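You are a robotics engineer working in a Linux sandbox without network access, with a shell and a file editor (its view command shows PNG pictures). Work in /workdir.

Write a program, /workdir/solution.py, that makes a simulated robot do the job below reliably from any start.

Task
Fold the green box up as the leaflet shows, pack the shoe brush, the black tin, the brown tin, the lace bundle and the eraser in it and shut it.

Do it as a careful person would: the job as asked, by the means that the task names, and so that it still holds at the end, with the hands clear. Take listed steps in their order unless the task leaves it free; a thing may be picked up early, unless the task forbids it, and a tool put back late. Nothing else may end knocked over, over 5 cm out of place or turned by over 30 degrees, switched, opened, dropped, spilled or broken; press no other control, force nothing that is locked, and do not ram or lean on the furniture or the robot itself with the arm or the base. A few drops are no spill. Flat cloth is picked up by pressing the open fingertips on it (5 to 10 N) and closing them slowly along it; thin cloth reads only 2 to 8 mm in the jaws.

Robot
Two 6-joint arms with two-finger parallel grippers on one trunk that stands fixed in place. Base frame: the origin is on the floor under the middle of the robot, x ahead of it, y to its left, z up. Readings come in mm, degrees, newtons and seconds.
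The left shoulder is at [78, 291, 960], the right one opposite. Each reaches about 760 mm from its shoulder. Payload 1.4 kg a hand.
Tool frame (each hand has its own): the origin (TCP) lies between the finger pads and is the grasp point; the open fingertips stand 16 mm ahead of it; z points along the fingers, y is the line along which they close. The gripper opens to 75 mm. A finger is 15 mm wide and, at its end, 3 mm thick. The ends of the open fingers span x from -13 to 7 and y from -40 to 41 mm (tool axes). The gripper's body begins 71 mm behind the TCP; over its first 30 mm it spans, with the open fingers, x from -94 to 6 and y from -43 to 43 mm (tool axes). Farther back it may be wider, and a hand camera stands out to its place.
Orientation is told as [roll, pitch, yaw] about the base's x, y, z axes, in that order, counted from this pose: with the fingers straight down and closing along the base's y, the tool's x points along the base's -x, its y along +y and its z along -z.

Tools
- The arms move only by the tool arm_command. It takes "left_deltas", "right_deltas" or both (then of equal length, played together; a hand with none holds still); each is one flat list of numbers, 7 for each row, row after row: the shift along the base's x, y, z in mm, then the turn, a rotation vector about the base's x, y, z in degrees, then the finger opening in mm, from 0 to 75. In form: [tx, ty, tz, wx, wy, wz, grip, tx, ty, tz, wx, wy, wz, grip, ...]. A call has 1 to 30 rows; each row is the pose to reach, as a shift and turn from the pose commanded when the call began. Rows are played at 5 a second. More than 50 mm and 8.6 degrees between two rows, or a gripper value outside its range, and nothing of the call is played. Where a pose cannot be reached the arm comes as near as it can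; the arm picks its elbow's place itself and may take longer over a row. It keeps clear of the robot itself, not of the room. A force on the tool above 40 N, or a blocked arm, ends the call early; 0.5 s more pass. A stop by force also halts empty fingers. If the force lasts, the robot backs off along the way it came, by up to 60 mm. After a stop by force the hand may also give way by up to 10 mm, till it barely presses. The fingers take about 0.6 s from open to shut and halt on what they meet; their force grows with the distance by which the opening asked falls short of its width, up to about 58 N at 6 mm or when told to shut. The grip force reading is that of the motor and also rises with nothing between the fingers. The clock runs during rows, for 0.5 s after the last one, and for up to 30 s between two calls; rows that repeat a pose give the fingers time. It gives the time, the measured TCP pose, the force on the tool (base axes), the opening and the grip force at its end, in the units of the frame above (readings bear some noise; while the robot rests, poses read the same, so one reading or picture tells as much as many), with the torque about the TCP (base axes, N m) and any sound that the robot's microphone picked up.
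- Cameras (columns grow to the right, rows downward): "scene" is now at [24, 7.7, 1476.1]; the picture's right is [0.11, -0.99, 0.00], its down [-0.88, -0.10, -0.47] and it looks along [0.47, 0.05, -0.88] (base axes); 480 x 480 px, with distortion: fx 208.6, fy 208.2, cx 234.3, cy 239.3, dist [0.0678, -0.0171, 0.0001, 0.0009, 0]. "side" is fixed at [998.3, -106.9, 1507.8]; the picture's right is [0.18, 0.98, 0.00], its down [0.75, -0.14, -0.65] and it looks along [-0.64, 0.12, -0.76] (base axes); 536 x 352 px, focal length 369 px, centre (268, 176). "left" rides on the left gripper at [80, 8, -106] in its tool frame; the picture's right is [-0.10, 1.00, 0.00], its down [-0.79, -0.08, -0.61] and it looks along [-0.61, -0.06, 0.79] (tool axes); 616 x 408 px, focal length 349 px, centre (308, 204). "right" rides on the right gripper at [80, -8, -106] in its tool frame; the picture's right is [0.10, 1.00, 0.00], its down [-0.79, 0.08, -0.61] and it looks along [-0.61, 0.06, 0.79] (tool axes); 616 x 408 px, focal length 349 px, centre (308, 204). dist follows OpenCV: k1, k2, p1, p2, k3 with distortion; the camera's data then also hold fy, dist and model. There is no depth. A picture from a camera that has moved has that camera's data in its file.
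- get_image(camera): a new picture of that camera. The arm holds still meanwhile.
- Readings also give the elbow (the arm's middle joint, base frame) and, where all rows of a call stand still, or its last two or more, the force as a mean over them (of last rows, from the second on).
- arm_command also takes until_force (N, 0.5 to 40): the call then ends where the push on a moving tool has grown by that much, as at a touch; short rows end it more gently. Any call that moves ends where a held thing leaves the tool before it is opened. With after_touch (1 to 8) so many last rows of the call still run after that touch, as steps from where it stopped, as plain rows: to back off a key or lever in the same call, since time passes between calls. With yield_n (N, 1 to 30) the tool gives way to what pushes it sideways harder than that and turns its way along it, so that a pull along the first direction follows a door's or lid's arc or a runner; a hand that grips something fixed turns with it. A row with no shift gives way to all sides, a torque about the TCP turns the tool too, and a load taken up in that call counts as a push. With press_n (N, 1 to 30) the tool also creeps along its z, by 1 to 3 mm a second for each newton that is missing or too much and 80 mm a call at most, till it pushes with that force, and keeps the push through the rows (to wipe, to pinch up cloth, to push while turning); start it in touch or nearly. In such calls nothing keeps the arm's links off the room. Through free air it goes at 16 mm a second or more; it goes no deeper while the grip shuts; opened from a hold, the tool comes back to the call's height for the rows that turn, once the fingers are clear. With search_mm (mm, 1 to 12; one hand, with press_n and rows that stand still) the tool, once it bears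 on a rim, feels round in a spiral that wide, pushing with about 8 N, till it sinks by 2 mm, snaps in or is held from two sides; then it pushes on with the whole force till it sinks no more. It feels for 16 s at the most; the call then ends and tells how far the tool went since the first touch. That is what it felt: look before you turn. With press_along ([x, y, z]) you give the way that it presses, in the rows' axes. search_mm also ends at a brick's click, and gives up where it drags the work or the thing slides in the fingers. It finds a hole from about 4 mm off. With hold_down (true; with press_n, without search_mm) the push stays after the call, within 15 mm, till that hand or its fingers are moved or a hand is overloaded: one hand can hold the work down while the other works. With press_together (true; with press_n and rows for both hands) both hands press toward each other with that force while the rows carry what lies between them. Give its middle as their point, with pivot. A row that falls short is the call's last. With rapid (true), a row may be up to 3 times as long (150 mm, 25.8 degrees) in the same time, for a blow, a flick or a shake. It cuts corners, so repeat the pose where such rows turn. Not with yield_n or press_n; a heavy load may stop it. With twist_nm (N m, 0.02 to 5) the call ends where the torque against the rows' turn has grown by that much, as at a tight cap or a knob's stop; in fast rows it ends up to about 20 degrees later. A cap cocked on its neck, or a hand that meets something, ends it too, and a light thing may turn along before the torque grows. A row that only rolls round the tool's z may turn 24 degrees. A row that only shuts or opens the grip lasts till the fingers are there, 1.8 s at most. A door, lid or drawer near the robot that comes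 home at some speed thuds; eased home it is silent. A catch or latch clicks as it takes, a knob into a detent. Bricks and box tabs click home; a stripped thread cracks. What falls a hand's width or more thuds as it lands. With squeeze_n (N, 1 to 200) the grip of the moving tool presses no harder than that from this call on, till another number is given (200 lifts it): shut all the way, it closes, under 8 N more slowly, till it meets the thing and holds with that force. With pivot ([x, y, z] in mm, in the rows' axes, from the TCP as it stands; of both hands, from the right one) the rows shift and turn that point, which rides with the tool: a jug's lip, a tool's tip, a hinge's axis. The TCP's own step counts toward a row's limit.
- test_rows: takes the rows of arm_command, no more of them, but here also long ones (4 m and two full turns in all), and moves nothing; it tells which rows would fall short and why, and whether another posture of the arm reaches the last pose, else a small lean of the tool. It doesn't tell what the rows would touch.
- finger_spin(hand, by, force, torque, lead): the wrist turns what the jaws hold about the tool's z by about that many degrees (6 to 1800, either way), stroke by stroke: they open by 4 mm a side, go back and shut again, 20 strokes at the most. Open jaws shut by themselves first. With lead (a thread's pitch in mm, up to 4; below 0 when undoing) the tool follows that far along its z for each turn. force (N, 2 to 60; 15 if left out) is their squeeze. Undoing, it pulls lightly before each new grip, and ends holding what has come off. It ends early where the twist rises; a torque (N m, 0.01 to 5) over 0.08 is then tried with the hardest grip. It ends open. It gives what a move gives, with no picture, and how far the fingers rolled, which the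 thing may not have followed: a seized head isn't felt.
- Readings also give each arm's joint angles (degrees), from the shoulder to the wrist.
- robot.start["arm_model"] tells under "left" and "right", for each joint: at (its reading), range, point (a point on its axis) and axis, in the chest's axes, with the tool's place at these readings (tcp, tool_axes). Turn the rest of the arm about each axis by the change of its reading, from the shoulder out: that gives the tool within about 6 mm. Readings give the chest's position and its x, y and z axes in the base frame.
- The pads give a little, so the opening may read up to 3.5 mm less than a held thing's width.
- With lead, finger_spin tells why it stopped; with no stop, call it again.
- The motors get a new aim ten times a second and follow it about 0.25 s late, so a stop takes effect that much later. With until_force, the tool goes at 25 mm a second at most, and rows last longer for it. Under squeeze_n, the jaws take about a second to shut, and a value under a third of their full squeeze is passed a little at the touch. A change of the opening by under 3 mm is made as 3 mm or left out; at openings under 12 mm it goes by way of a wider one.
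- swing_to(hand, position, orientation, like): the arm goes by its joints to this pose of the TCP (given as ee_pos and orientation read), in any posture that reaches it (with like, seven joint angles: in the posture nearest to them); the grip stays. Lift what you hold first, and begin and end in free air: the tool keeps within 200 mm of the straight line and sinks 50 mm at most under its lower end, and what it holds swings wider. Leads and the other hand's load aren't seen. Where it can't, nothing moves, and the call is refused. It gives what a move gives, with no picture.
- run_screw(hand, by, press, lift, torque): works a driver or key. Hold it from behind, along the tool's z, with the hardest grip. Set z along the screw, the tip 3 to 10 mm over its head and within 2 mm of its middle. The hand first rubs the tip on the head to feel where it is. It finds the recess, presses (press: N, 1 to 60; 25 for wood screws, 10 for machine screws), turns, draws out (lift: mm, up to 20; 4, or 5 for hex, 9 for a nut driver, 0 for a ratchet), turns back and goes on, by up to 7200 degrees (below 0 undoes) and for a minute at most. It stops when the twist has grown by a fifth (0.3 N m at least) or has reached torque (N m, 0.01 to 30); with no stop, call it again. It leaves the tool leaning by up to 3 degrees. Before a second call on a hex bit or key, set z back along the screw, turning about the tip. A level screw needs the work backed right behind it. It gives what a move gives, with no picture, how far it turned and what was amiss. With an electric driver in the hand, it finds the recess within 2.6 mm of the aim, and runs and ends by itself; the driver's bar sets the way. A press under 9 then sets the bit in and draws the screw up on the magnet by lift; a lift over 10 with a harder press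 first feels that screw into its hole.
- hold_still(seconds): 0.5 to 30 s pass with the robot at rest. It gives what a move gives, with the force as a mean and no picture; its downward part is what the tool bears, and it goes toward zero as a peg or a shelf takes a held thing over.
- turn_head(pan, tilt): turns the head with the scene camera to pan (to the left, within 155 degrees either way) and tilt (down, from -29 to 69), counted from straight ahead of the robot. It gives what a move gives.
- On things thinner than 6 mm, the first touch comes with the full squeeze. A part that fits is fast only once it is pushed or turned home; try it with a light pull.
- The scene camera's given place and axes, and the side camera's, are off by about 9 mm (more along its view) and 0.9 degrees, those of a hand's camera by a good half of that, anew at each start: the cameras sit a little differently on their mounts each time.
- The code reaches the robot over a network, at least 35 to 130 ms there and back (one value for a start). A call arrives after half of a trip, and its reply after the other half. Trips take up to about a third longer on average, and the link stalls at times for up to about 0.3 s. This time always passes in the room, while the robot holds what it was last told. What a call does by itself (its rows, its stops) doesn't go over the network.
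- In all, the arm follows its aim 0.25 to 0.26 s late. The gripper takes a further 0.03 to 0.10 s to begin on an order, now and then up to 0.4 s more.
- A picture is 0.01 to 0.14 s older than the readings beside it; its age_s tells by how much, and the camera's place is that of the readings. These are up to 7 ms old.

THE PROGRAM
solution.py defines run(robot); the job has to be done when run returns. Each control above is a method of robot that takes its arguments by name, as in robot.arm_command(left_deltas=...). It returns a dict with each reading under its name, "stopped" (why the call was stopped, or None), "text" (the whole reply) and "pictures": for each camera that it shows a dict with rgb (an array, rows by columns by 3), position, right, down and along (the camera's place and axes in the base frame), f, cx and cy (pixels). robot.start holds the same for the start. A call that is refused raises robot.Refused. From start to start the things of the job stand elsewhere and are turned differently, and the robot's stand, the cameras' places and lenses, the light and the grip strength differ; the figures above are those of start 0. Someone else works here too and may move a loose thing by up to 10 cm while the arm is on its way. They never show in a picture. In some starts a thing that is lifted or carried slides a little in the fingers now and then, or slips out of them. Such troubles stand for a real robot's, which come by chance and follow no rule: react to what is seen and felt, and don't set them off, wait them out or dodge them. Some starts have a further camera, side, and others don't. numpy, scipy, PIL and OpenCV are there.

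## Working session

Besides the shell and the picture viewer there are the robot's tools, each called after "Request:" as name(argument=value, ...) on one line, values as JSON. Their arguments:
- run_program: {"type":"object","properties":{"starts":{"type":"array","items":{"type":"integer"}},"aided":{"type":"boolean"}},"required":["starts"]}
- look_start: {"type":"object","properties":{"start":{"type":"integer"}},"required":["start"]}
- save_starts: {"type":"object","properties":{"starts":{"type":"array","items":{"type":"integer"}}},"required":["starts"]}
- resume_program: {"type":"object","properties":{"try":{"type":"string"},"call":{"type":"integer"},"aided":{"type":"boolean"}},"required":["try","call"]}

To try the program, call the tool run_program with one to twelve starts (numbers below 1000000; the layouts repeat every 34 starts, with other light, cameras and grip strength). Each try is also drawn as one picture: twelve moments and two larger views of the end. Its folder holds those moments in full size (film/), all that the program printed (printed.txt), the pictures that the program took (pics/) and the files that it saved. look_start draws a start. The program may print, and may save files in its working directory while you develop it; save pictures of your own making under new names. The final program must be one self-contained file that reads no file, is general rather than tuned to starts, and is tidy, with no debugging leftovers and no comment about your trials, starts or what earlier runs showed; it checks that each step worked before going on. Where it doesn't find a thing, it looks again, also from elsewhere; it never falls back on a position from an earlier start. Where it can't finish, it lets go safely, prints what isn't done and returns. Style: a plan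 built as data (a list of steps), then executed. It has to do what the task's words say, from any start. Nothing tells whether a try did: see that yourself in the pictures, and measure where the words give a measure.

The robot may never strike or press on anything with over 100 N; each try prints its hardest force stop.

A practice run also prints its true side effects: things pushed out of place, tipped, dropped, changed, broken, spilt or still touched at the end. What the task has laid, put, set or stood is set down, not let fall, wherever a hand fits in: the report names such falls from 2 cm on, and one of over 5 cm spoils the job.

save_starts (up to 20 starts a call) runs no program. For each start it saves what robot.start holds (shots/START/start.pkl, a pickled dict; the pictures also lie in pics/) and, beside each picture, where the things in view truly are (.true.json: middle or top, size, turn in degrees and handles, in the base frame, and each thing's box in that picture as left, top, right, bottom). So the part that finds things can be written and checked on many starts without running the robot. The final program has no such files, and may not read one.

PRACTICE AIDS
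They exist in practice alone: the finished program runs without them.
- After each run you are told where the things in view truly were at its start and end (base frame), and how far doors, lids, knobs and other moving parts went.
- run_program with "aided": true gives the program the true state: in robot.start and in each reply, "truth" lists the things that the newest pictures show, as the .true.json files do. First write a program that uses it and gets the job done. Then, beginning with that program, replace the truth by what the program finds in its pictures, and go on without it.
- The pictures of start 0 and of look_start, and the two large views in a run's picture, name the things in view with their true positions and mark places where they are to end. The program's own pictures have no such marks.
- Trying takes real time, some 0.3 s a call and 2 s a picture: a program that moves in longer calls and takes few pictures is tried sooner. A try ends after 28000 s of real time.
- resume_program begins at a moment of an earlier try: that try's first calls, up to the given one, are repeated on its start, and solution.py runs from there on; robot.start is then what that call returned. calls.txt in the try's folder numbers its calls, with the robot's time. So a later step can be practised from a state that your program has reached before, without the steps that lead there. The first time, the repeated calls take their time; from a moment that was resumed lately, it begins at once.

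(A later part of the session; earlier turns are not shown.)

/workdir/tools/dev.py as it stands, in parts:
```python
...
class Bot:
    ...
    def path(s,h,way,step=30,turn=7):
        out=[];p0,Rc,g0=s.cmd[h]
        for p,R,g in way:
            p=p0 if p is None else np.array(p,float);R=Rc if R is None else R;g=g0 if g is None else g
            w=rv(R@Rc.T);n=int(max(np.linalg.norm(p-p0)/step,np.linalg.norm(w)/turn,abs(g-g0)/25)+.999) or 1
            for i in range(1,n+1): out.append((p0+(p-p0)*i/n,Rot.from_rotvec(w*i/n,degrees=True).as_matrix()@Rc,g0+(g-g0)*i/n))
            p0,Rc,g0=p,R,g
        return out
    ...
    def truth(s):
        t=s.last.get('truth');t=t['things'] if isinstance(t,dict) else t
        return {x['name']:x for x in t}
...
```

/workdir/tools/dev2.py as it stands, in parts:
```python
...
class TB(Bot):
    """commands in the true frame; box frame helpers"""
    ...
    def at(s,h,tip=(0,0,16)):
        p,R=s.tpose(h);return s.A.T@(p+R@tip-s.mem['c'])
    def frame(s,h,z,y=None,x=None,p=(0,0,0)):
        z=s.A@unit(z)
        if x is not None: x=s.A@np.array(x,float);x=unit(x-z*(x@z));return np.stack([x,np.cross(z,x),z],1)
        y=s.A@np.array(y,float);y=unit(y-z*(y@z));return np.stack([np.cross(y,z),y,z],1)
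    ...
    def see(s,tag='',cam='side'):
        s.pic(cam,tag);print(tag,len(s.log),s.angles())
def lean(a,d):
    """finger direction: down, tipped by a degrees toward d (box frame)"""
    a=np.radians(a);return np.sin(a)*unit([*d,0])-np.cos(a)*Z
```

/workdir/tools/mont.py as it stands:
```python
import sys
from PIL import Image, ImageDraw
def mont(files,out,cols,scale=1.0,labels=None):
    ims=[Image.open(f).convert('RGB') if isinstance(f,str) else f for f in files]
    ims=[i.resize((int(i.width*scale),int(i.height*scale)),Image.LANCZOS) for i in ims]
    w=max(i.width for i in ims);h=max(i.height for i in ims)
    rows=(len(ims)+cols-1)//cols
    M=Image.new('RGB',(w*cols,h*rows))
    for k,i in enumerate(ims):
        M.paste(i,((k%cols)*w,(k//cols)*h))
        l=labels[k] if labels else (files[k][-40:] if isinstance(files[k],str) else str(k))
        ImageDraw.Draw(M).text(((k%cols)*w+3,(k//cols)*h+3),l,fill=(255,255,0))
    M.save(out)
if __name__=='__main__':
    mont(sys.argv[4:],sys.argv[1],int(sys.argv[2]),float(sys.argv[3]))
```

```bash
cd /workdir; ls; ls tools runs; cat tools/dev.py; cat tools/dev2.py
```

```text
cal0.pkl
cal12.pkl
pics
runs
shots
solution.py
start0
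states
tools
v
runs:
003_start0
004_start0
005_start0
005_start12
006_start0
006_start12
007_start12
008_start12
009_start12
010_start12
011_start12
012_start12
013_start12

tools:
__pycache__
cal.py
cal1.py
cal2.py
cal3.py
dev.py
dev2.py
flat.py
geo.py
kin.py
mont.py
sh.py
tmpl.py
import numpy as np, pickle, os, glob, time
from kin import *
H=('left','right')
np.set_printoptions(precision=1,suppress=True,linewidth=200)
class Bot:
    def __init__(s,robot):
        s.r=robot;s.last=robot.start;s.log=[]
        st=s.find()
        if st: s.__dict__.update(st)
        else:
            s.kin={h:Kin(robot.start,h) for h in H}
            s.cmd={h:[*s.pose(h),75.] for h in H};s.mem={}
    def key(s): return '_'.join(f'{x:.1f}' for x in [*s.last['left_ee_pos'],*s.last['right_ee_pos'],s.last['time_s']])
    def find(s):
        if s.last['time_s']<0.01: return None
        best=None
        for f in glob.glob('/workdir/states/*.pkl'):
            k=np.array([float(x) for x in os.path.basename(f)[:-4].split('_')])
            e=np.abs(k-[float(x) for x in s.key().split('_')]).sum()
            if best is None or e<best[0]: best=(e,f)
        print('resume',best);return pickle.load(open(best[1],'rb'))
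    def save(s):
        pickle.dump(dict(kin=s.kin,cmd=s.cmd,mem=s.mem),open(f'/workdir/states/{s.key()}.pkl','wb'))
    def pose(s,h): return np.array(s.last[h+'_ee_pos']),ori(s.last[h+'_orientation'])
    def q(s,h): return np.array(s.last[h+'_joint angles'])[J]
    def play(s,paths,**kw):
        n=max(len(p) for p in paths.values())
        for i0 in range(0,n,30):
            a={}
            for h,p in paths.items():
                p=list(p)+[p[-1]]*(n-len(p));p0,Rc,_=s.cmd[h]
                a[h+'_deltas']=[float(x) for P,R,g in p[i0:i0+30] for x in(*(P-p0),*rv(R@Rc.T),g)]
                s.cmd[h]=list(p[min(n,i0+30)-1])
            r=s.last=s.r.arm_command(**a,**kw)
            odd=[l for l in r['text'].split('\n') if not any(l.startswith(k) for k in('time_s','left_','right_','chest','head','left joints','right joints'))]
            if odd: print('   !!',r['stopped'],odd)
            if r['stopped'] or any('reach' in l for l in odd):
                for h in paths: s.cmd[h][:2]=s.pose(h)
                s.save();return r
            s.save()
        return r
    def path(s,h,way,step=30,turn=7):
        out=[];p0,Rc,g0=s.cmd[h]
        for p,R,g in way:
            p=p0 if p is None else np.array(p,float);R=Rc if R is None else R;g=g0 if g is None else g
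            w=rv(R@Rc.T);n=int(max(np.linalg.norm(p-p0)/step,np.linalg.norm(w)/turn,abs(g-g0)/25)+.999) or 1
            for i in range(1,n+1): out.append((p0+(p-p0)*i/n,Rot.from_rotvec(w*i/n,degrees=True).as_matrix()@Rc,g0+(g-g0)*i/n))
            p0,Rc,g0=p,R,g
        return out
    def go(s,h,p=None,R=None,g=None,step=30,turn=7,**kw):
        return s.play({h:s.path(h,[(p,R,g)],step,turn)},**kw)
    def pic(s,cam,tag=''):
        r=s.r.get_image(camera=cam);c=r['pictures'][cam];r=s.last={**s.last,**r}
        rec={k:v for k,v in r.items() if k not in('pictures','text')};rec.update(cam=cam,tag=tag,pic=c,cmd={h:list(v) for h,v in s.cmd.items()})
        s.log.append(rec);pickle.dump(rec,open(f'p{len(s.log):03d}.pkl','wb'));s.save();return rec
    def truth(s):
        t=s.last.get('truth');t=t['things'] if isinstance(t,dict) else t
        return {x['name']:x for x in t}
    def angles(s):
        T=s.truth();b=T.get('green box',{})
        return f"{b.get('centre')} y{b.get('yaw')} t{b.get('tilt')} "+' '.join(f"{''.join(w[0] for w in n.split()[2:])}={x['now']:.0f}" for n,x in sorted(T.items()) if 'now' in x and abs(x['now'])>.5)
from dev import *
from cal import *
Z=np.array([0,0,1.])
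def unit(v): v=np.array(v,float);return v/np.linalg.norm(v)
class TB(Bot):
    """commands in the true frame; box frame helpers"""
    def __init__(s,robot,n):
        super().__init__(robot);s.cal=pickle.load(open(f'/workdir/cal{n}.pkl','rb'))
        if 'tc' not in s.mem:
            s.mem['tc']={h:[*s.tpose(h),75.] for h in H};s.box()
    def box(s):
        b=s.truth()['green box'];yaw=b['yaw']
        if 'yaw' in s.mem and abs((yaw-s.mem['yaw']+180)%360-180)>100: yaw+=180
        s.mem['c']=np.array([*b['centre'][:2],740.]);s.mem['yaw']=yaw
    @property
    def A(s): return rot(Z,s.mem['yaw'])
    def qf(s,h): return s.kin[h].ik(*s.pose(h),s.q(h))[0]
    def tpose(s,h): return s.cal[h].true(s.qf(h))
    def at(s,h,tip=(0,0,16)):
        p,R=s.tpose(h);return s.A.T@(p+R@tip-s.mem['c'])
    def frame(s,h,z,y=None,x=None,p=(0,0,0)):
        z=s.A@unit(z)
        if x is not None: x=s.A@np.array(x,float);x=unit(x-z*(x@z));return np.stack([x,np.cross(z,x),z],1)
        y=s.A@np.array(y,float);y=unit(y-z*(y@z));return np.stack([np.cross(y,z),y,z],1)
    def W(s,p,R,g,tip=(0,0,16)): return (s.mem['c']+s.A@np.array(p,float)-R@np.array(tip,float),R,g)
    def run(s,ways,step=30,turn=7,rest=1,**kw):
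        paths={};keep={}
        for h,way in ways.items():
            c=s.cmd[h];s.cmd[h]=s.mem['tc'][h];tp=s.path(h,way,step,turn);s.cmd[h]=c;q=s.q(h);out=[]
            for p,R,g in tp:
                pr,Rr,q,e=s.cal[h].read(p,R,q)
                if e>2: raise Exception(f'IK {h} {e} {q}')
                out.append((pr,Rr,g))
            paths[h]=out+out[-1:]*rest;s.mem['tc'][h]=list(tp[-1])
        r=s.play(paths,**kw)
        if r['stopped'] or kw.get('press_n'):
            for h in ways: s.mem['tc'][h][:2]=s.tpose(h);s.cmd[h][:2]=s.pose(h)
            s.save()
        return r
    def say(s,h,tag='',tip=(0,0,16)):
        p,R,g=s.mem['tc'][h];pm,Rm=s.tpose(h)
        print(tag,h[0],'at',s.at(h,tip),'err',s.A.T@(pm+Rm@tip-p-R@tip),'rot',s.A.T@rv(Rm@R.T),'F',s.A.T@s.last[h+'_force'],'g',s.last[h+'_grip_width'])
    def see(s,tag='',cam='side'):
        s.pic(cam,tag);print(tag,len(s.log),s.angles())
def lean(a,d):
    """finger direction: down, tipped by a degrees toward d (box frame)"""
    a=np.radians(a);return np.sin(a)*unit([*d,0])-np.cos(a)*Z
```

```bash
cd /workdir; cat tools/kin.py; cat tools/cal.py; cat solution.py
```

```text
import numpy as np
from scipy.spatial.transform import Rotation as Rot
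R0=np.diag([-1.,1,-1])
def ori(o): return Rot.from_euler('xyz',o,degrees=True).as_matrix()@R0
def rot(axis,deg):
    x,y,z=axis;a=np.radians(deg);K=np.array([[0,-z,y],[z,0,-x],[-y,x,0]])
    return np.eye(3)+np.sin(a)*K+(1-np.cos(a))*K@K
def rv(R): return Rot.from_matrix(R).as_rotvec(degrees=True)
J=[0,1,3,4,5,6]
class Kin:
    def __init__(s,start,h):
        m=start['arm_model'][h];c=np.array(start['chest position']);A=np.array(start['chest axes']).T
        s.at=np.array(m['at'])[J];s.lim=np.array(m['range'])[J]
        s.pt=np.array(m['point'])[J]@A.T+c;s.ax=np.array(m['axis'])[J]@A.T;s.ax/=np.linalg.norm(s.ax,axis=1)[:,None]
        s.tcp=A@m['tcp']+c;s.R=Rot.from_matrix(A@np.array(m['tool_axes']).T).as_matrix()
    def chain(s,q):
        R=np.eye(3);t=np.zeros(3);P=[];A=[];F=[]
        for p,a,d in zip(s.pt,s.ax,q-s.at):
            P.append(R@p+t);A.append(R@a);Q=rot(a,d);t=t+R@(p-Q@p);R=R@Q;F.append((R,t))
        return R@s.tcp+t,R@s.R,np.array(P),np.array(A),F
    def fk(s,q): return s.chain(q)[:2]
    def ik(s,p,R,q,margin=0,it=25):
        q=np.array(q,float)
        for _ in range(it):
            pp,RR,P,A,_f=s.chain(q)
            e=np.r_[p-pp,np.radians(rv(R@RR.T))*200]
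            if np.abs(e).max()<0.05: break
            Jm=np.r_[np.cross(A,pp-P).T,A.T*200]
            dq=np.degrees(np.linalg.solve(Jm.T@Jm+25*np.eye(6),Jm.T@e))
            q=np.clip(q+dq*min(1,25/np.abs(dq).max()),s.lim[:,0]+margin,s.lim[:,1]-margin)
        return q,np.linalg.norm(e)
import numpy as np,cv2
from kin import *
from scipy.optimize import least_squares
M=lambda c:np.stack([c['right'],c['down'],c['along']],1)
def rvm(w): return Rot.from_rotvec(w,degrees=True).as_matrix()
def torque(K,q):
    p,R,P,A,F=K.chain(q)
    ms=[(1.5,1,(P[1]+P[2])/2),(1.0,2,(P[2]+P[3])/2),(.5,3,P[4]),(.4,4,P[5]),(.7,5,p+R@[-40,0,-100])]
    return np.array([sum(np.cross((c-P[j])/1000,[0,0,-9.8*m])@A[j] for m,k,c in ms if k>=j) for j in range(6)])
from scipy.ndimage import map_coordinates
RIM=np.array([(6.5,6,-2),(6.5,2.6,14.8),(6.5,1.8,16),(6.5,.2,16),(-5.5,0,16),(-24,0,-2.5)])
def tips(ims,cp,cR,c0,dbg=None):
    out=[]
    P=lambda X:(lambda d:d[...,:2]/d[...,2:]*c0['f']+[c0['cx']-.5,c0['cy']-.5])((X-cp)@cR)
    f=[cv2.GaussianBlur(np.sqrt(i[90:260].astype(np.float32)),(0,0),.8) for i in ims]
    gx=np.array([cv2.Sobel(i,-1,1,0) for i in f]).sum(3);gy=np.array([cv2.Sobel(i,-1,0,1) for i in f]).sum(3)
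    for sg in(-1,1):
        q=P((RIM+[0,37.5,0])*[1,sg,1])-[0,90];pts=[];ns=[]
        for a,b in zip(q[:-1],q[1:]):
            L=np.linalg.norm(b-a);n=np.array([a[1]-b[1],b[0]-a[0]])/L*sg;k=int(min(L,14))
            for t in(np.arange(k)+.5)/k: pts.append(a+(b-a)*t);ns.append(n)
        pts=np.array(pts);ns=np.array(ns)
        def score(D):
            u=D[:,None]+pts;at=lambda g:map_coordinates(g,[u[...,1],u[...,0]],order=1)
            return np.mean([np.clip(at(a)*ns[:,0]+at(b)*ns[:,1],-30,45) for a,b in zip(gx,gy)],0).mean(1)
        best=np.zeros(2)
        for r,st in((32,1),(1.2,.15)):
            D=best+np.stack(np.meshgrid(*[np.arange(-r,r+.01,st)]*2),-1).reshape(-1,2);sc=score(D);best=D[sc.argmax()]
        if dbg is not None: dbg.append((pts+best+[0,90],sc.max()))
        out.append(P(np.array([6.5,sg*38.5,16]))+best)
    return np.array(out)
FLEX=np.array([0,.05,.02,.3,.3,0]);LASH=np.array([0,0,0,.15,.15,.3])
class Cal:
    def __init__(s,K): s.K=K;s.x=np.zeros(27)
    def dq(s,q,x,t=None):
        t=torque(s.K,q) if t is None else t
        return x[:6]+(FLEX+x[15:21])*t+(LASH+x[21:27])*np.tanh(t*10)
    def true(s,q,x=None,t=None):
        x=s.x if x is None else x
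        p,R=s.K.fk(q+s.dq(q,x,t));return p+x[12:15],R
    def read(s,p,R,q):
        qt,e=s.K.ik(p-s.x[12:15],R,q+s.dq(q,s.x));q=qt-s.dq(qt-s.x[:6],s.x)
        return (*s.K.fk(q),q,e)
    def cam(s,pt,Rt,x=None):
        x=s.x if x is None else x
        return pt+Rt@(s.cp+x[6:9]),Rt@rvm(x[9:12])@s.cR
    def fit(s,D,ims,c0):
        K=s.K;Q=[K.ik(p,R,q)[0] for h,q,p,R,c,F in D];T=[torque(K,q) for q in Q]
        s.cp=np.mean([R.T@(c['position']-p) for h,q,p,R,c,F in D],0);s.cR=Rot.from_matrix([R.T@M(c) for h,q,p,R,c,F in D]).mean().as_matrix()
        tc=-s.cR.T@s.cp;s.dbg=[];tp=tips(ims,s.cp,s.cR,c0,s.dbg)
        def res(x,raw=False):
            out=[]
            for d,q,t in zip(D,Q,T):
                cp,cR=s.cam(*s.true(q,x,t),x);k=d[5]['cam']
                out.append(np.r_[cp+cR@tc-k['position']-M(k)@tc,rv(cR@M(k).T)*3])
            cp,cR=s.cam(np.zeros(3),np.eye(3),x);d=(np.array([[6.5,-38.5,16],[6.5,38.5,16]])-cp)@cR
            e=(d[:,:2]/d[:,2:]*c0['f']+[c0['cx']-.5,c0['cy']-.5]-tp).ravel()
            if raw: return np.array(out),e
            return np.r_[np.ravel(out)/.8,e/.5,x[:6]/3,x[6:9]/4,x[9:12]/.5,x[12:15]/12,x[15:21]/[.01,.04,.04,.2,.2,.01],x[21:27]/.15]
        s.x=least_squares(res,s.x,loss='soft_l1',f_scale=2).x;return res(s.x,True)
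import sys;sys.path.insert(0,'/workdir/tools')
from dev2 import *
def run(robot):
    B=TB(robot,12);L,R_='left','right'
    Rl=B.frame(L,lean(9,[-1,0]),y=[1,0,0]);tip=(0,37.5,16)
    W=lambda u,z,g=75:B.W([u,0,z],Rl,g,(0,g/2,16))
    B.run({L:[W(165,100),W(165,40)]})
    Rr=B.frame(R_,lean(35,[1,.2]),x=[0,-1,0])
    B.run({R_:[B.W([-15,0,150],Rr,0),B.W([-15,0,20],Rr,0),B.W([-15,0,3],Rr,0)]});B.say(R_)
    B.run({R_:[B.W([-25,-2,-22],Rr,0)]},step=6);B.say(R_)
    B.see();B.box()
    for push in(24,30):
        B.run({L:[W(165,40),W(165,20),W(162,-4),W(148,-4),W(154-push,-4)]});B.say(L,'in',tip)
        B.run({L:[W(101.5+53*np.cos(a)-push,53*np.sin(a)+6) for a in np.radians([5,12,20,28,36])]});B.say(L,'arc',tip);B.see('','left')
        if B.truth()['green box right side']['now']>8: break
    B.run({L:[W(110,38,45)]});B.see('pushed')
    for u in(100,90,80,70,60):
        B.run({L:[W(u,38,30)]});B.say(L,f'{u}',(0,15,16));B.see('pushed')
        B.run({L:[W(u+25,38,30),W(150,34,75)]});B.see('free')
```

View /workdir/start0/pics/000_scene.png

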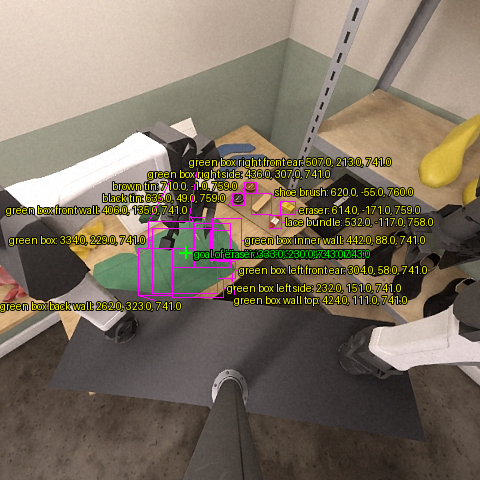

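View /workdir/shots/12/pics/000_side.png

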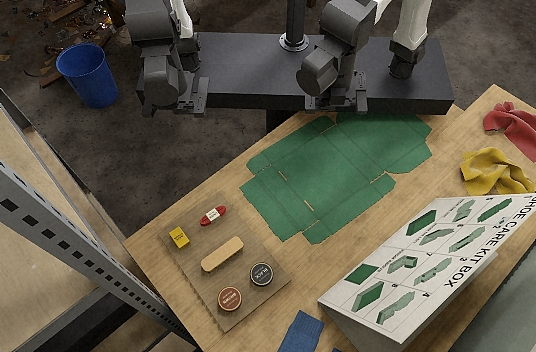

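```bash
cd /workdir; ls v pics runs/013_start12 runs/013_start12/pics shots/12/pics; cat runs/013_start12/calls.txt | cut -c1-200 | head -30; cat runs/013_start12/printed.txt; cat tools/flat.py; cat tools/geo.py; cat tools/sh.py
```

```text
pics:

runs/013_start12:
calls.txt
film
film.png
p001.pkl
p002.pkl
p003.pkl
p004.pkl
p005.pkl
p006.pkl
p007.pkl
p008.pkl
p009.pkl
p010.pkl
p011.pkl
p012.pkl
p013.pkl
p014.pkl
pics
printed.txt
solution.py

runs/013_start12/pics:
000_left.json
000_left.png
000_right.json
000_right.png
000_scene.json
000_scene.png
000_side.json
000_side.png
005_side.json
005_side.png
009_left.json
009_left.png
012_left.json
012_left.png
015_side.json
015_side.png
017_side.json
017_side.png
019_side.json
019_side.png
021_side.json
021_side.png
024_side.json
024_side.png
026_side.json
026_side.png
028_side.json
028_side.png
030_side.json
030_side.png
033_side.json
033_side.png
035_side.json
035_side.png
037_side.json
037_side.png

shots/12/pics:
000_left.json
000_left.png
000_left.true.json
000_right.json
000_right.png
000_right.true.json
000_scene.json
000_scene.png
000_scene.true.json
000_side.json
000_side.png
000_side.true.json

v:
a.png
b.png
tmpl.npy
1 2.8 s arm_command
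2 8.7 s arm_command
3 10.5 s arm_command
4 10.6 s get_image
5 12.4 s arm_command
6 14.2 s arm_command
7 14.3 s get_image
8 16.4 s arm_command
9 18.2 s arm_command
10 18.3 s get_image
11 19.6 s arm_command
12 19.7 s get_image
13 20.7 s arm_command
14 20.8 s get_image
15 22.2 s arm_command
16 22.3 s get_image
17 23.6 s arm_command
18 23.7 s get_image
19 25.1 s arm_command
20 25.2 s get_image
21 26.5 s arm_command
22 26.6 s get_image
23 28.0 s arm_command
24 28.2 s get_image
25 29.7 s arm_command
26 29.8 s get_image
27 31.2 s arm_command
28 31.3 s get_image
29 32.8 s arm_command
30 32.9 s get_image
 r at [-13.1  -0.4   7.6] err [ 1.9 -0.4  4.6] rot [ 0.2 -0.6 -0.2] F [-0.6  0.1  0.8] g 0.0
 r at [-3.5  2.1  5.4] err [21.5  4.1 27.4] rot [ 0.8 -5.5 -0.7] F [-2.5 -0.7  7.2] g 0.0
 1 [346.0, 88.0, 741.0] y39.0 t0 
in l at [152.   -2.    0.7] err [22.  -2.   4.7] rot [-0.8 -3.7  0.4] F [ 3.7 -1.   2.7] g 75.1
arc l at [123.8   1.6  34.6] err [ 3.5  1.6 -2.6] rot [ 0.3 -0.8  0.1] F [-0.4 -0.3 -0.1] g 75.1
 2 [346.0, 88.0, 741.0] y39.0 t0 
in l at [151.6  -2.3   0. ] err [27.6 -2.3  4. ] rot [-0.9 -4.4  0.5] F [ 5.4 -0.2  0.7] g 75.1
arc l at [118.6   1.7  34.8] err [ 4.2  1.7 -2.3] rot [ 0.4 -0.7 -0.1] F [-0.1 -0.4  0.3] g 75.1
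 3 [346.0, 88.0, 741.0] y39.0 t0 
pushed 4 [346.0, 88.0, 741.0] y39.0 t0 
100 l at [101.3  -0.4  40.3] err [ 1.3 -0.4  2.3] rot [-0.1 -0.5 -0.2] F [ 1.1 -0.  -0.3] g 29.6
pushed 5 [346.0, 88.0, 741.0] y39.0 t0 
free 6 [346.0, 88.0, 741.0] y39.0 t0 
90 l at [91.2  2.5 36.2] err [ 1.2  2.5 -1.8] rot [0.7 0.1 0.1] F [-0.  -1.1 -0.7] g 30.4
pushed 7 [346.0, 88.0, 741.0] y39.0 t0 
free 8 [346.0, 88.0, 741.0] y39.0 t0 
80 l at [80.8  2.1 36.8] err [ 0.8  2.1 -1.2] rot [ 0.6 -0.  -0.2] F [ 0.3 -0.4 -0.2] g 30.4
pushed 9 [346.0, 88.0, 741.0] y39.0 t0 
free 10 [346.0, 88.0, 741.0] y39.0 t0 
70 l at [71.9  1.2 36.8] err [ 1.9  1.2 -1.2] rot [ 0.4 -0.1  0.1] F [ 0.3 -2.8  0. ] g 29.9
pushed 11 [346.0, 88.0, 741.0] y39.0 t0 
free 12 [346.0, 88.0, 741.0] y39.0 t0 
60 l at [61.1  1.4 35.6] err [ 1.1  1.4 -2.4] rot [0.7 0.1 0.2] F [ 0.1 -1.3 -0.7] g 29.6
pushed 13 [346.0, 88.0, 741.0] y39.0 t0 
free 14 [346.0, 88.0, 741.0] y39.0 t0 
import numpy as np,cv2
from geo import proj
from scipy.spatial.transform import Rotation as Rot
from scipy.ndimage import map_coordinates
from scipy.optimize import least_squares
half=[(0,-203.3),(40,-203.3),(41,-206.3),(72,-206.3),(73,-203.3),(95.5,-203.3),(98.3,-151.5),(101.5,-145),(104.5,-148),(143,-148),(152.3,-129),(152.3,-88),(154.4,-88),(154.4,88),(152.3,88),(152.3,129),(143,148),(104.5,148),(97,150),(106,152.5),(113,157),(124,169),(132,181.5),(141.7,200),(141.7,293.5),(97,310.5),(97,317.5),(92,317.5),(80,362),(0,362)]
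def samples(step=4):
    P=[];N=[];I=[]
    for sg in(1,-1):
        for k,(a,b) in enumerate(zip(half[:-1],half[1:])):
            a=np.array(a,float)*[sg,1];b=np.array(b,float)*[sg,1];L=np.linalg.norm(b-a)
            if L<12: continue
            n=np.array([b[1]-a[1],a[0]-b[0]])/L*sg
            for t in np.arange(4,L-3,step): P.append(a+(b-a)*t/L);N.append(n);I.append(k)
    return np.array(P),np.array(N),np.array(I)
CP=np.array([(s*101.5,v) for s in(1,-1) for v in range(-78,80,6)]+[(s*97,v) for s in(1,-1) for v in range(160,305,6)]+[(u,v) for v in(91.5,144.5,317.5) for u in range(-85,86,6)]+[(u,-91.5) for u in range(-30,31,6)],float)
CN=np.array([(1,0) if abs(p[0])>90 else (0,1) for p in CP],float)
def moved(c,x,ctr):
    R=Rot.from_rotvec(x[3:]/300).as_matrix();c=dict(c)
    c['position']=R@(c['position']-ctr)+ctr+x[:3]
    for k in('right','down','along'): c[k]=R@c[k]
    return c
def fit(c,ctr,yaw,rngs=(25,15,10,6,4,3,3),coarse=True,z=743.):
    a=np.radians(yaw);A=np.array([[np.cos(a),-np.sin(a)],[np.sin(a),np.cos(a)]])
    P,N,I=samples();W=lambda p:np.concatenate([p@A.T+ctr[:2],np.full(p.shape[:-1]+(1,),z)],-1)
    f=c['rgb'].astype(np.float32)+4;g=np.log(f[...,1]/f[...,0]);lum=np.log(f[...,1])
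    ctr3=np.array([ctr[0],ctr[1],z]);sm=cv2.blur(f,(3,3))
    wood=((np.log(sm[...,0]/sm[...,2])>0.25)&(sm[...,0]>70)&(sm[...,0]>sm[...,1])).astype(float)
    grn=((np.log(sm[...,1]/sm[...,0])>0.2)&(sm[...,1]>40)&(sm[...,1]>sm[...,2])).astype(float)
    lim=np.array(g.shape[::-1])-2
    at=lambda im,q:map_coordinates(im,[q[...,1],q[...,0]],order=1)
    x=np.zeros(6)
    if coarse:
        U,V=np.meshgrid(np.arange(-230,230,2.),np.arange(-280,440,2.));G=W(np.stack([U,V],-1))
        m=at(grn-wood,proj(c,G))*((G-c['position'])@c['along']>30)
        T=np.zeros(U.shape,np.float32);poly=np.array(half+[(-u,v) for u,v in half[::-1]])
        cv2.fillPoly(T,[np.int32((poly+[230,280])/2)],1);T=(2*T-1)[30:-30,30:-30]
        s=cv2.matchTemplate(m.astype(np.float32),T,cv2.TM_CCORR);j,i=np.unravel_index(s.argmax(),s.shape)
        x[:2]=-A@np.array([i-30,j-30])*2
    for rng in rngs:
        cc=moved(c,x,ctr3);t=np.linspace(-rng-3,rng+3,int(4*rng+13))
        q=proj(cc,W(P[:,None]+N[:,None]*t[:,None]))
        ok=((W(P)-cc['position'])@cc['along']>30)
        ins=((q>1)&(q<lim)).all(2)
        v=at(g,q);d=(v[:,:-12]-v[:,12:])*(at(wood,q)[:,12:]>.5)*(at(grn,q)[:,:-12]>.5)*ins[:,12:]*ins[:,:-12]
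        d=cv2.blur(d,(7,1))*(d>0)
        k=d.argmax(1);i=np.arange(len(P));ok&=d[i,k]>0.2
        seg=v[i[:,None],k[:,None]+np.arange(13)];fr=np.clip((seg-seg[:,-1:])/(seg[:,:1]-seg[:,-1:]+1e-9),0,1).sum(1)-.5
        te=t[k]+fr*(t[1]-t[0])
        PP,NN,TE,II=P[ok],N[ok],te[ok],I[ok]
        if rng<=6:
            t=np.linspace(-8,8,33);T=np.stack([-CN[:,1],CN[:,0]],1)
            q=proj(cc,W(CP[:,None,None]+CN[:,None,None]*t[:,None,None]+T[:,None,None]*np.arange(-3,4.)[:,None]))
            o=(at(grn,q).min((1,2))>.9)&((W(CP)-cc['position'])@cc['along']>30)
            v=cv2.GaussianBlur(at(lum,q).mean(2),(9,1),2.5,sigmaY=.01);d=(v[:,:-16]+v[:,16:])/2-v[:,8:-8];k=d[:,1:-1].argmax(1)+1;i=np.arange(len(CP))
            o&=d[i,k]>.03;tc=t[8+k]+.25*(d[i,k+1]-d[i,k-1])/np.maximum(2*d[i,k]-d[i,k+1]-d[i,k-1],1e-3)
            PP,NN,TE,II=np.r_[PP,CP[o]],np.r_[NN,CN[o]],np.r_[TE,tc[o]],np.r_[II,100+np.round(abs(CP[o]*CN[o]).sum(1))]
        if len(PP)<30: return None
        e=proj(cc,W(PP+NN*TE[:,None]));T=np.stack([-NN[:,1],NN[:,0]],1)
        tt=(proj(cc,W(PP+T))-proj(cc,W(PP)));n=np.stack([tt[:,1],-tt[:,0]],1);n/=np.linalg.norm(n,axis=1)[:,None]
        r=least_squares(lambda x:np.r_[((proj(moved(c,x,ctr3),W(PP))-e)*n).sum(1),x/30],x,loss='soft_l1',f_scale=rng/6);x=r.x
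    return dict(cam=moved(c,x,ctr3),n=len(PP),med=np.median(abs(r.fun[:-6])),x=x,P=W(PP),e=e,nn=n,te=TE,I=II,sd=np.sqrt(np.diag(np.linalg.inv(r.jac.T@r.jac)))*.5)
import numpy as np, cv2
def ray(c,u,v):
    x=(u-c['cx'])/c['f']; y=(v-c['cy'])/c.get('fy',c['f'])
    if 'dist' in c:
        K=np.array([[c['f'],0,c['cx']],[0,c['fy'],c['cy']],[0,0,1.]])
        x,y=cv2.undistortPoints(np.array([[[u,v]]],float),K,np.array(c['dist'],float)).ravel()
    return np.array(c['along'])+x*np.array(c['right'])+y*np.array(c['down'])
def onz(c,u,v,z):
    r=ray(c,u,v);p=np.array(c['position']);return p+r*(z-p[2])/r[2]
import json
from PIL import Image
def load(path):
    c=json.load(open(path+'.json'))
    for k in('position','right','down','along'): c[k]=np.array(c[k],float)
    c['rgb']=np.array(Image.open(path+'.png').convert('RGB'));return c
def proj(c,P):
    d=np.asarray(P,float)-c['position']
    z=d@c['along'];x=d@c['right']/z;y=d@c['down']/z
    if 'dist' in c:
        k1,k2,p1,p2,k3=c['dist'];r=x*x+y*y;g=1+k1*r+k2*r*r+k3*r**3
        x,y=x*g+2*p1*x*y+p2*(r+2*x*x),y*g+p1*(r+2*y*y)+2*p2*x*y
    return np.stack([c['cx']+c['f']*x,c['cy']+c.get('fy',c['f'])*y],-1)
def rect(c,ctr,yaw,ur,vr,s=2,z=743):
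    a=np.radians(yaw);U,V=np.meshgrid(np.arange(ur[0],ur[1],1/s),np.arange(vr[1],vr[0],-1/s))
    P=np.stack([ctr[0]+U*np.cos(a)-V*np.sin(a),ctr[1]+U*np.sin(a)+V*np.cos(a),0*U+z],-1)
    q=proj(c,P).astype(np.float32)
    return cv2.remap(c['rgb'],q[...,0],q[...,1],cv2.INTER_CUBIC)
def grid(im,ur,vr,s,step=50):
    im=im.copy()
    for u in range(-400,400,step):
        for v in range(-400,500,step):
            x,y=int((u-ur[0])*s),int((vr[1]-v)*s)
            cv2.drawMarker(im,(x,y),(255,0,0),cv2.MARKER_CROSS,6)
            if u%100==0 and v%100==0: cv2.putText(im,f'{u},{v}',(x+3,y-3),0,0.35,(255,255,0))
    return im
import sys,pickle,glob;sys.path.insert(0,'/workdir/tools')
from mont import *
run=sorted(glob.glob('/workdir/runs/%s*'%sys.argv[1]))[0];cols=int(sys.argv[2]);sc=float(sys.argv[3]);L=[];T=[]
crop=None
for a in sys.argv[4:]:
    if a[0]=='c': crop=tuple(map(int,a[1:].split(','))) if a[1:] else None;continue
    r=pickle.load(open(run+'/p%03d.pkl'%int(a),'rb'));im=Image.fromarray(r['pic']['rgb'])
    if r['cam'] in('left','right'): im=im.rotate(180)
    im=im.point(lambda v:int(255*(v/255)**0.8))
    L.append(im.crop(crop) if crop else im);T.append(a+' '+r['tag'])
mont(L,'/workdir/v/a.png',cols,sc,T)
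```

```bash
cd /workdir; cat > solution.py <<'E'
import sys;sys.path.insert(0,'/workdir/tools')
from dev2 import *
def run(robot):
    B=TB(robot,12);L,R_='left','right'
    F=lambda a:B.frame(L,lean(a,[1,0]),y=[1,0,0])
    ti=lambda g:(0,-g/2,16)
    W=lambda u,z,a,w,g:B.W([u,0,z],F(a),g,ti(w))
    def say(t):
        w=B.last['left_grip_width'];B.say(L,t,ti(w));print('    outer',B.at(L,(0,w/2,16)),B.last['left_grip_force'])
    B.run({L:[W(86,100,-2.5,75,75),W(86,30,-2.5,75,75),W(86,8,-2.5,75,75)]});say('above')
    B.run({L:[W(86,-16,-2.5,75,75)]},step=8);say('down');B.see('',L)
    B.run({L:[W(86,-16,-2.5,68,0)]},squeeze_n=6,rest=8);say('pinch');B.see('',L)
    for a in(3,8,15,22,30,38):
        w=B.last['left_grip_width']
        B.run({L:[W(86,-16,a,w,0)]},turn=2);say(f'tilt{a}');B.see('',L)
    B.see()
    w=B.last['left_grip_width']
    B.run({L:[W(86,-16,38,75,75)]},turn=2);say('open');B.see()
    B.run({L:[W(86,50,38,75,75)]});B.see()
E
```

```text
(no output)
```

Request:
run_program(starts=[12], aided=true)

```text
start 12: the program ran to its end; ended at 21 s after 22 calls; force stops 0; side effects: none; picture: runs/014_start12/film.png
truly, at the start (base frame, mm): green box middle [339.0, 81.0, 741.0], turned 39.0 degrees; shoe brush middle [586.0, -159.0, 760.0], turned -49.0 degrees; green box inside top [338.0, 82.0, 743.0], turned 39.0 degrees; black tin middle [628.0, -63.0, 759.0], turned -49.0 degrees; brown tin middle [687.0, -131.0, 759.0], turned -49.0 degrees; lace bundle middle [484.0, -194.0, 758.0], turned -49.0 degrees; eraser middle [548.0, -268.0, 759.0], turned -49.0 degrees; green box left side middle [239.0, 0.0, 741.0], turned to 0.0 degrees (shut 90.0, open 0.0); green box back wall middle [264.0, 173.0, 741.0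], turned to -0.0 degrees (shut 90.0, open 0.0); green box left back ear middle [165.0, 92.0, 741.0], turned to 0.0 degrees (shut 90.0, open 0.0); green box left front ear middle [313.0, -91.0, 741.0], turned to -0.0 degrees (shut 90.0, open 0.0); green box front wall middle [413.0, -11.0, 741.0], turned to -0.0 degrees (shut 90.0, open 0.0); green box right side middle [438.0, 161.0, 741.0], turned to 0.0 degrees (shut 90.0, open 0.0); green box right back ear middle [364.0, 253.0, 741.0], turned to 0.0 degrees (shut 90.0, open 0.0); green box lid middle [193.0, 261.0, 741.0], turned to 0.0 degrees (shut 90.0, open 0.0); green box wall top middle [432.0, -34.0, 741.0], turned to -0.0 degrees (shut 90.0, open 0.0)
truly, at the end (base frame, mm): green box middle [346.0, 84.0, 741.0], turned 40.0 degrees; shoe brush middle [586.0, -159.0, 760.0], turned -49.0 degrees; green box inside top [345.0, 86.0, 743.0], turned 40.0 degrees; black tin middle [628.0, -63.0, 759.0], turned -49.0 degrees; brown tin middle [687.0, -131.0, 759.0], turned -49.0 degrees; lace bundle middle [484.0, -194.0, 758.0], turned -49.0 degrees; eraser middle [548.0, -268.0, 759.0], turned -49.0 degrees; green box right side middle [444.0, 166.0, 742.0], turned to 0.4 degrees (shut 90.0, open 0.0); green box right back ear middle [369.0, 257.0, 742.0], turned to 0.0 degrees (shut 90.0, open 0.0); green box right front ear middle [519.0, 76.0, 742.0], turned to 0.1 degrees (shut 90.0, open 0.0); green box back wall middle [270.0, 176.0, 741.0], turned to -0.0 degrees (shut 90.0, open 0.0); green box front wall middle [421.0, -7.0, 742.0], turned to 0.1 degrees (shut 90.0, open 0.0); green box wall top middle [440.0, -30.0, 742.0], turned to -0.0 degrees (shut 90.0, open 0.0); green box inner wall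 middle [459.0, -52.0, 742.0], turned to -0.0 degrees (shut 90.0, open 0.0); box leaflet middle [613.0, 287.0, 873.0], turned -49.0 degrees; green box left side middle [247.0, 3.0, 742.0], turned to 0.0 degrees (shut 90.0, open 0.0)
truly, parts that move: green box left side turns from 90 (shut) to 0 (open) degrees: 0 at the start, 0 to 0 on the way, 0 at the end; green box back wall turns from 90 (shut) to 0 (open) degrees: -0 at the start, -0 to -0 on the way, -0 at the end; green box left back ear turns from 90 (shut) to 0 (open) degrees: 0 at the start, 0 to 0 on the way, 0 at the end; green box left front ear turns from 90 (shut) to 0 (open) degrees: -0 at the start, -0 to -0 on the way, 0 at the end; green box front wall turns from 90 (shut) to 0 (open) degrees: -0 at the start, -0 to 0.1 on the way, 0.1 at the end; green box right side turns from 90 (shut) to 0 (open) degrees: 0 at the start, 0 to 6.3 on the way, 0.4 at the end; green box right back ear turns from 90 (shut) to 0 (open) degrees: 0 at the start, 0 to 0 on the way, 0 at the end; green box lid turns from 90 (shut) to 0 (open) degrees: 0 at the start, 0 to 0 on the way, 0 at the end
above l at [86.9 -0.4 10.6] err [ 0.9 -0.4  2.6] rot [-0.2 -0.2  0.1] F [-1.   1.8  0.8] g 75.1
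    outer [161.9  -0.3   7.7] 0.1
down l at [87.2 -1.8  1.3] err [ 1.3 -1.8 17.3] rot [-0.3 -0.3  0. ] F [-1.2  1.4  7.9] g 75.1
    outer [162.3  -1.8  -1.5] 0.1
 1 [339.0, 81.0, 741.0] y39.0 t0 
pinch l at [89.3 -2.5  1.4] err [ 3.  -2.5 17.4] rot [-0.3 -0.2 -0.1] F [ 0.7 -0.3  7.2] g 67.3
    outer [156.6  -2.6  -1.3] 4.7
 2 [340.0, 82.0, 741.0] y39.0 t0 
tilt3 l at [89.2 -2.5  1.7] err [ 3.2 -2.5 17.7] rot [-0.3  0.3 -0.1] F [ 0.9  0.5 10.6] g 67.3
    outer [156.4  -2.5   4.8] 3.1
 3 [340.0, 82.0, 741.0] y39.0 t0 rs=6
tilt8 l at [92.1 -2.   2.4] err [ 0.6 -2.  17.7] rot [-0.3  0.4  0.1] F [-0.6 -2.8  9.7] g 56.3
    outer [147.9  -1.9   9.9] 0.3
 4 [342.0, 83.0, 741.0] y39.0 t0 
tilt15 l at [98.4 -1.6  2.6] err [-0.6 -1.6 15.1] rot [-0.1  0.2 -0.2] F [-2.4 -0.8  7.4] g 29.3
    outer [126.8  -1.7  10.1] 0.1
 5 [345.0, 84.0, 741.0] y40.0 t0 
tilt22 l at [103.6  -6.3   3.1] err [ 4.  -6.3 13.6] rot [-0.8 -1.1 -0.5] F [-2.   1.6  7. ] g 0.0
    outer [103.6  -6.3   3.1] 15.2
 6 [349.0, 86.0, 741.0] y40.0 t0 
tilt30 l at [101.8  -7.2   2.6] err [15.8 -7.2 18.6] rot [-1.  -3.9 -0.1] F [1.9 0.6 4.5] g 0.0
    outer [101.8  -7.2   2.6] 15.3
 7 [349.0, 86.0, 741.0] y40.0 t0 
tilt38 l at [100.3  -7.2   3. ] err [14.3 -7.2 19. ] rot [-1.  -3.8  0.1] F [ 1.3 -0.8  4.8] g 0.0
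    outer [100.3  -7.2   3. ] 14.8
 8 [348.0, 86.0, 741.0] y40.0 t0 
 9 [348.0, 86.0, 741.0] y40.0 t0 
open l at [100.7  -6.7   3.4] err [14.5 -6.7 19.3] rot [-0.4 -5.3 -0.3] F [-0.9 -0.3  7.4] g 74.5
    outer [154.9  -6.6  54.5] 0.0
 10 [346.0, 85.0, 741.0] y40.0 t0 
 11 [346.0, 84.0, 741.0] y40.0 t0
```

```bash
cd /workdir; python3 tools/sh.py 014 2 1.6 c100,130,516,330 1 2 3 4
```

```text
(no output)
```

View /workdir/v/a.png

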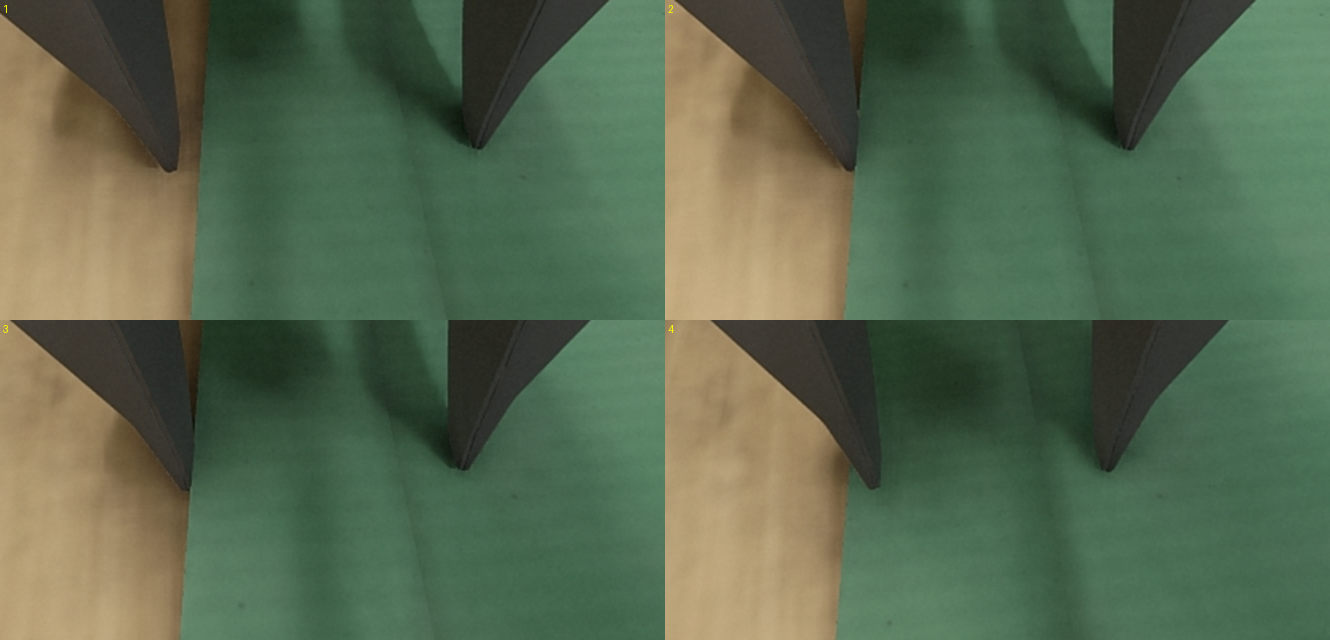

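```bash
cd /workdir; cat > solution.py <<'E'
import sys;sys.path.insert(0,'/workdir/tools')
from dev2 import *
def run(robot):
    B=TB(robot,12);L,R_='left','right'
    F=lambda a:B.frame(L,lean(a,[1,0]),y=[1,0,0])
    ti=lambda g:(0,-g/2,16)
    W=lambda u,z,a,w,g:B.W([u,0,z],F(a),g,ti(w))
    def say(t):
        w=B.last['left_grip_width'];B.say(L,t,ti(w));print('    outer',B.at(L,(0,w/2,16)),B.last['left_grip_force'])
    B.run({L:[W(84,100,-2.5,75,75),W(84,30,-2.5,75,75),W(84,8,-2.5,75,75)]});say('above')
    B.run({L:[W(84,-32,-2.5,75,75)]},step=8);say('down');B.see('',L)
    B.run({L:[W(84,-32,-2.5,70,0)]},squeeze_n=14,rest=8);say('pinch');B.see('',L)
    for a in(3,8,15,22,30,38):
        w=B.last['left_grip_width']
        B.run({L:[W(84,-32,a,w,0)]},turn=2);say(f'tilt{a}');B.see('',L)
        if B.truth()['green box right side']['now']<2 and a>3: break
    B.see()
    w=B.last['left_grip_width']
    B.run({L:[W(86,-16,a,75,75)]},turn=2);say('open');B.see()
    B.run({L:[W(86,50,a,75,75)]});B.see()
E
```

```text
(no output)
```

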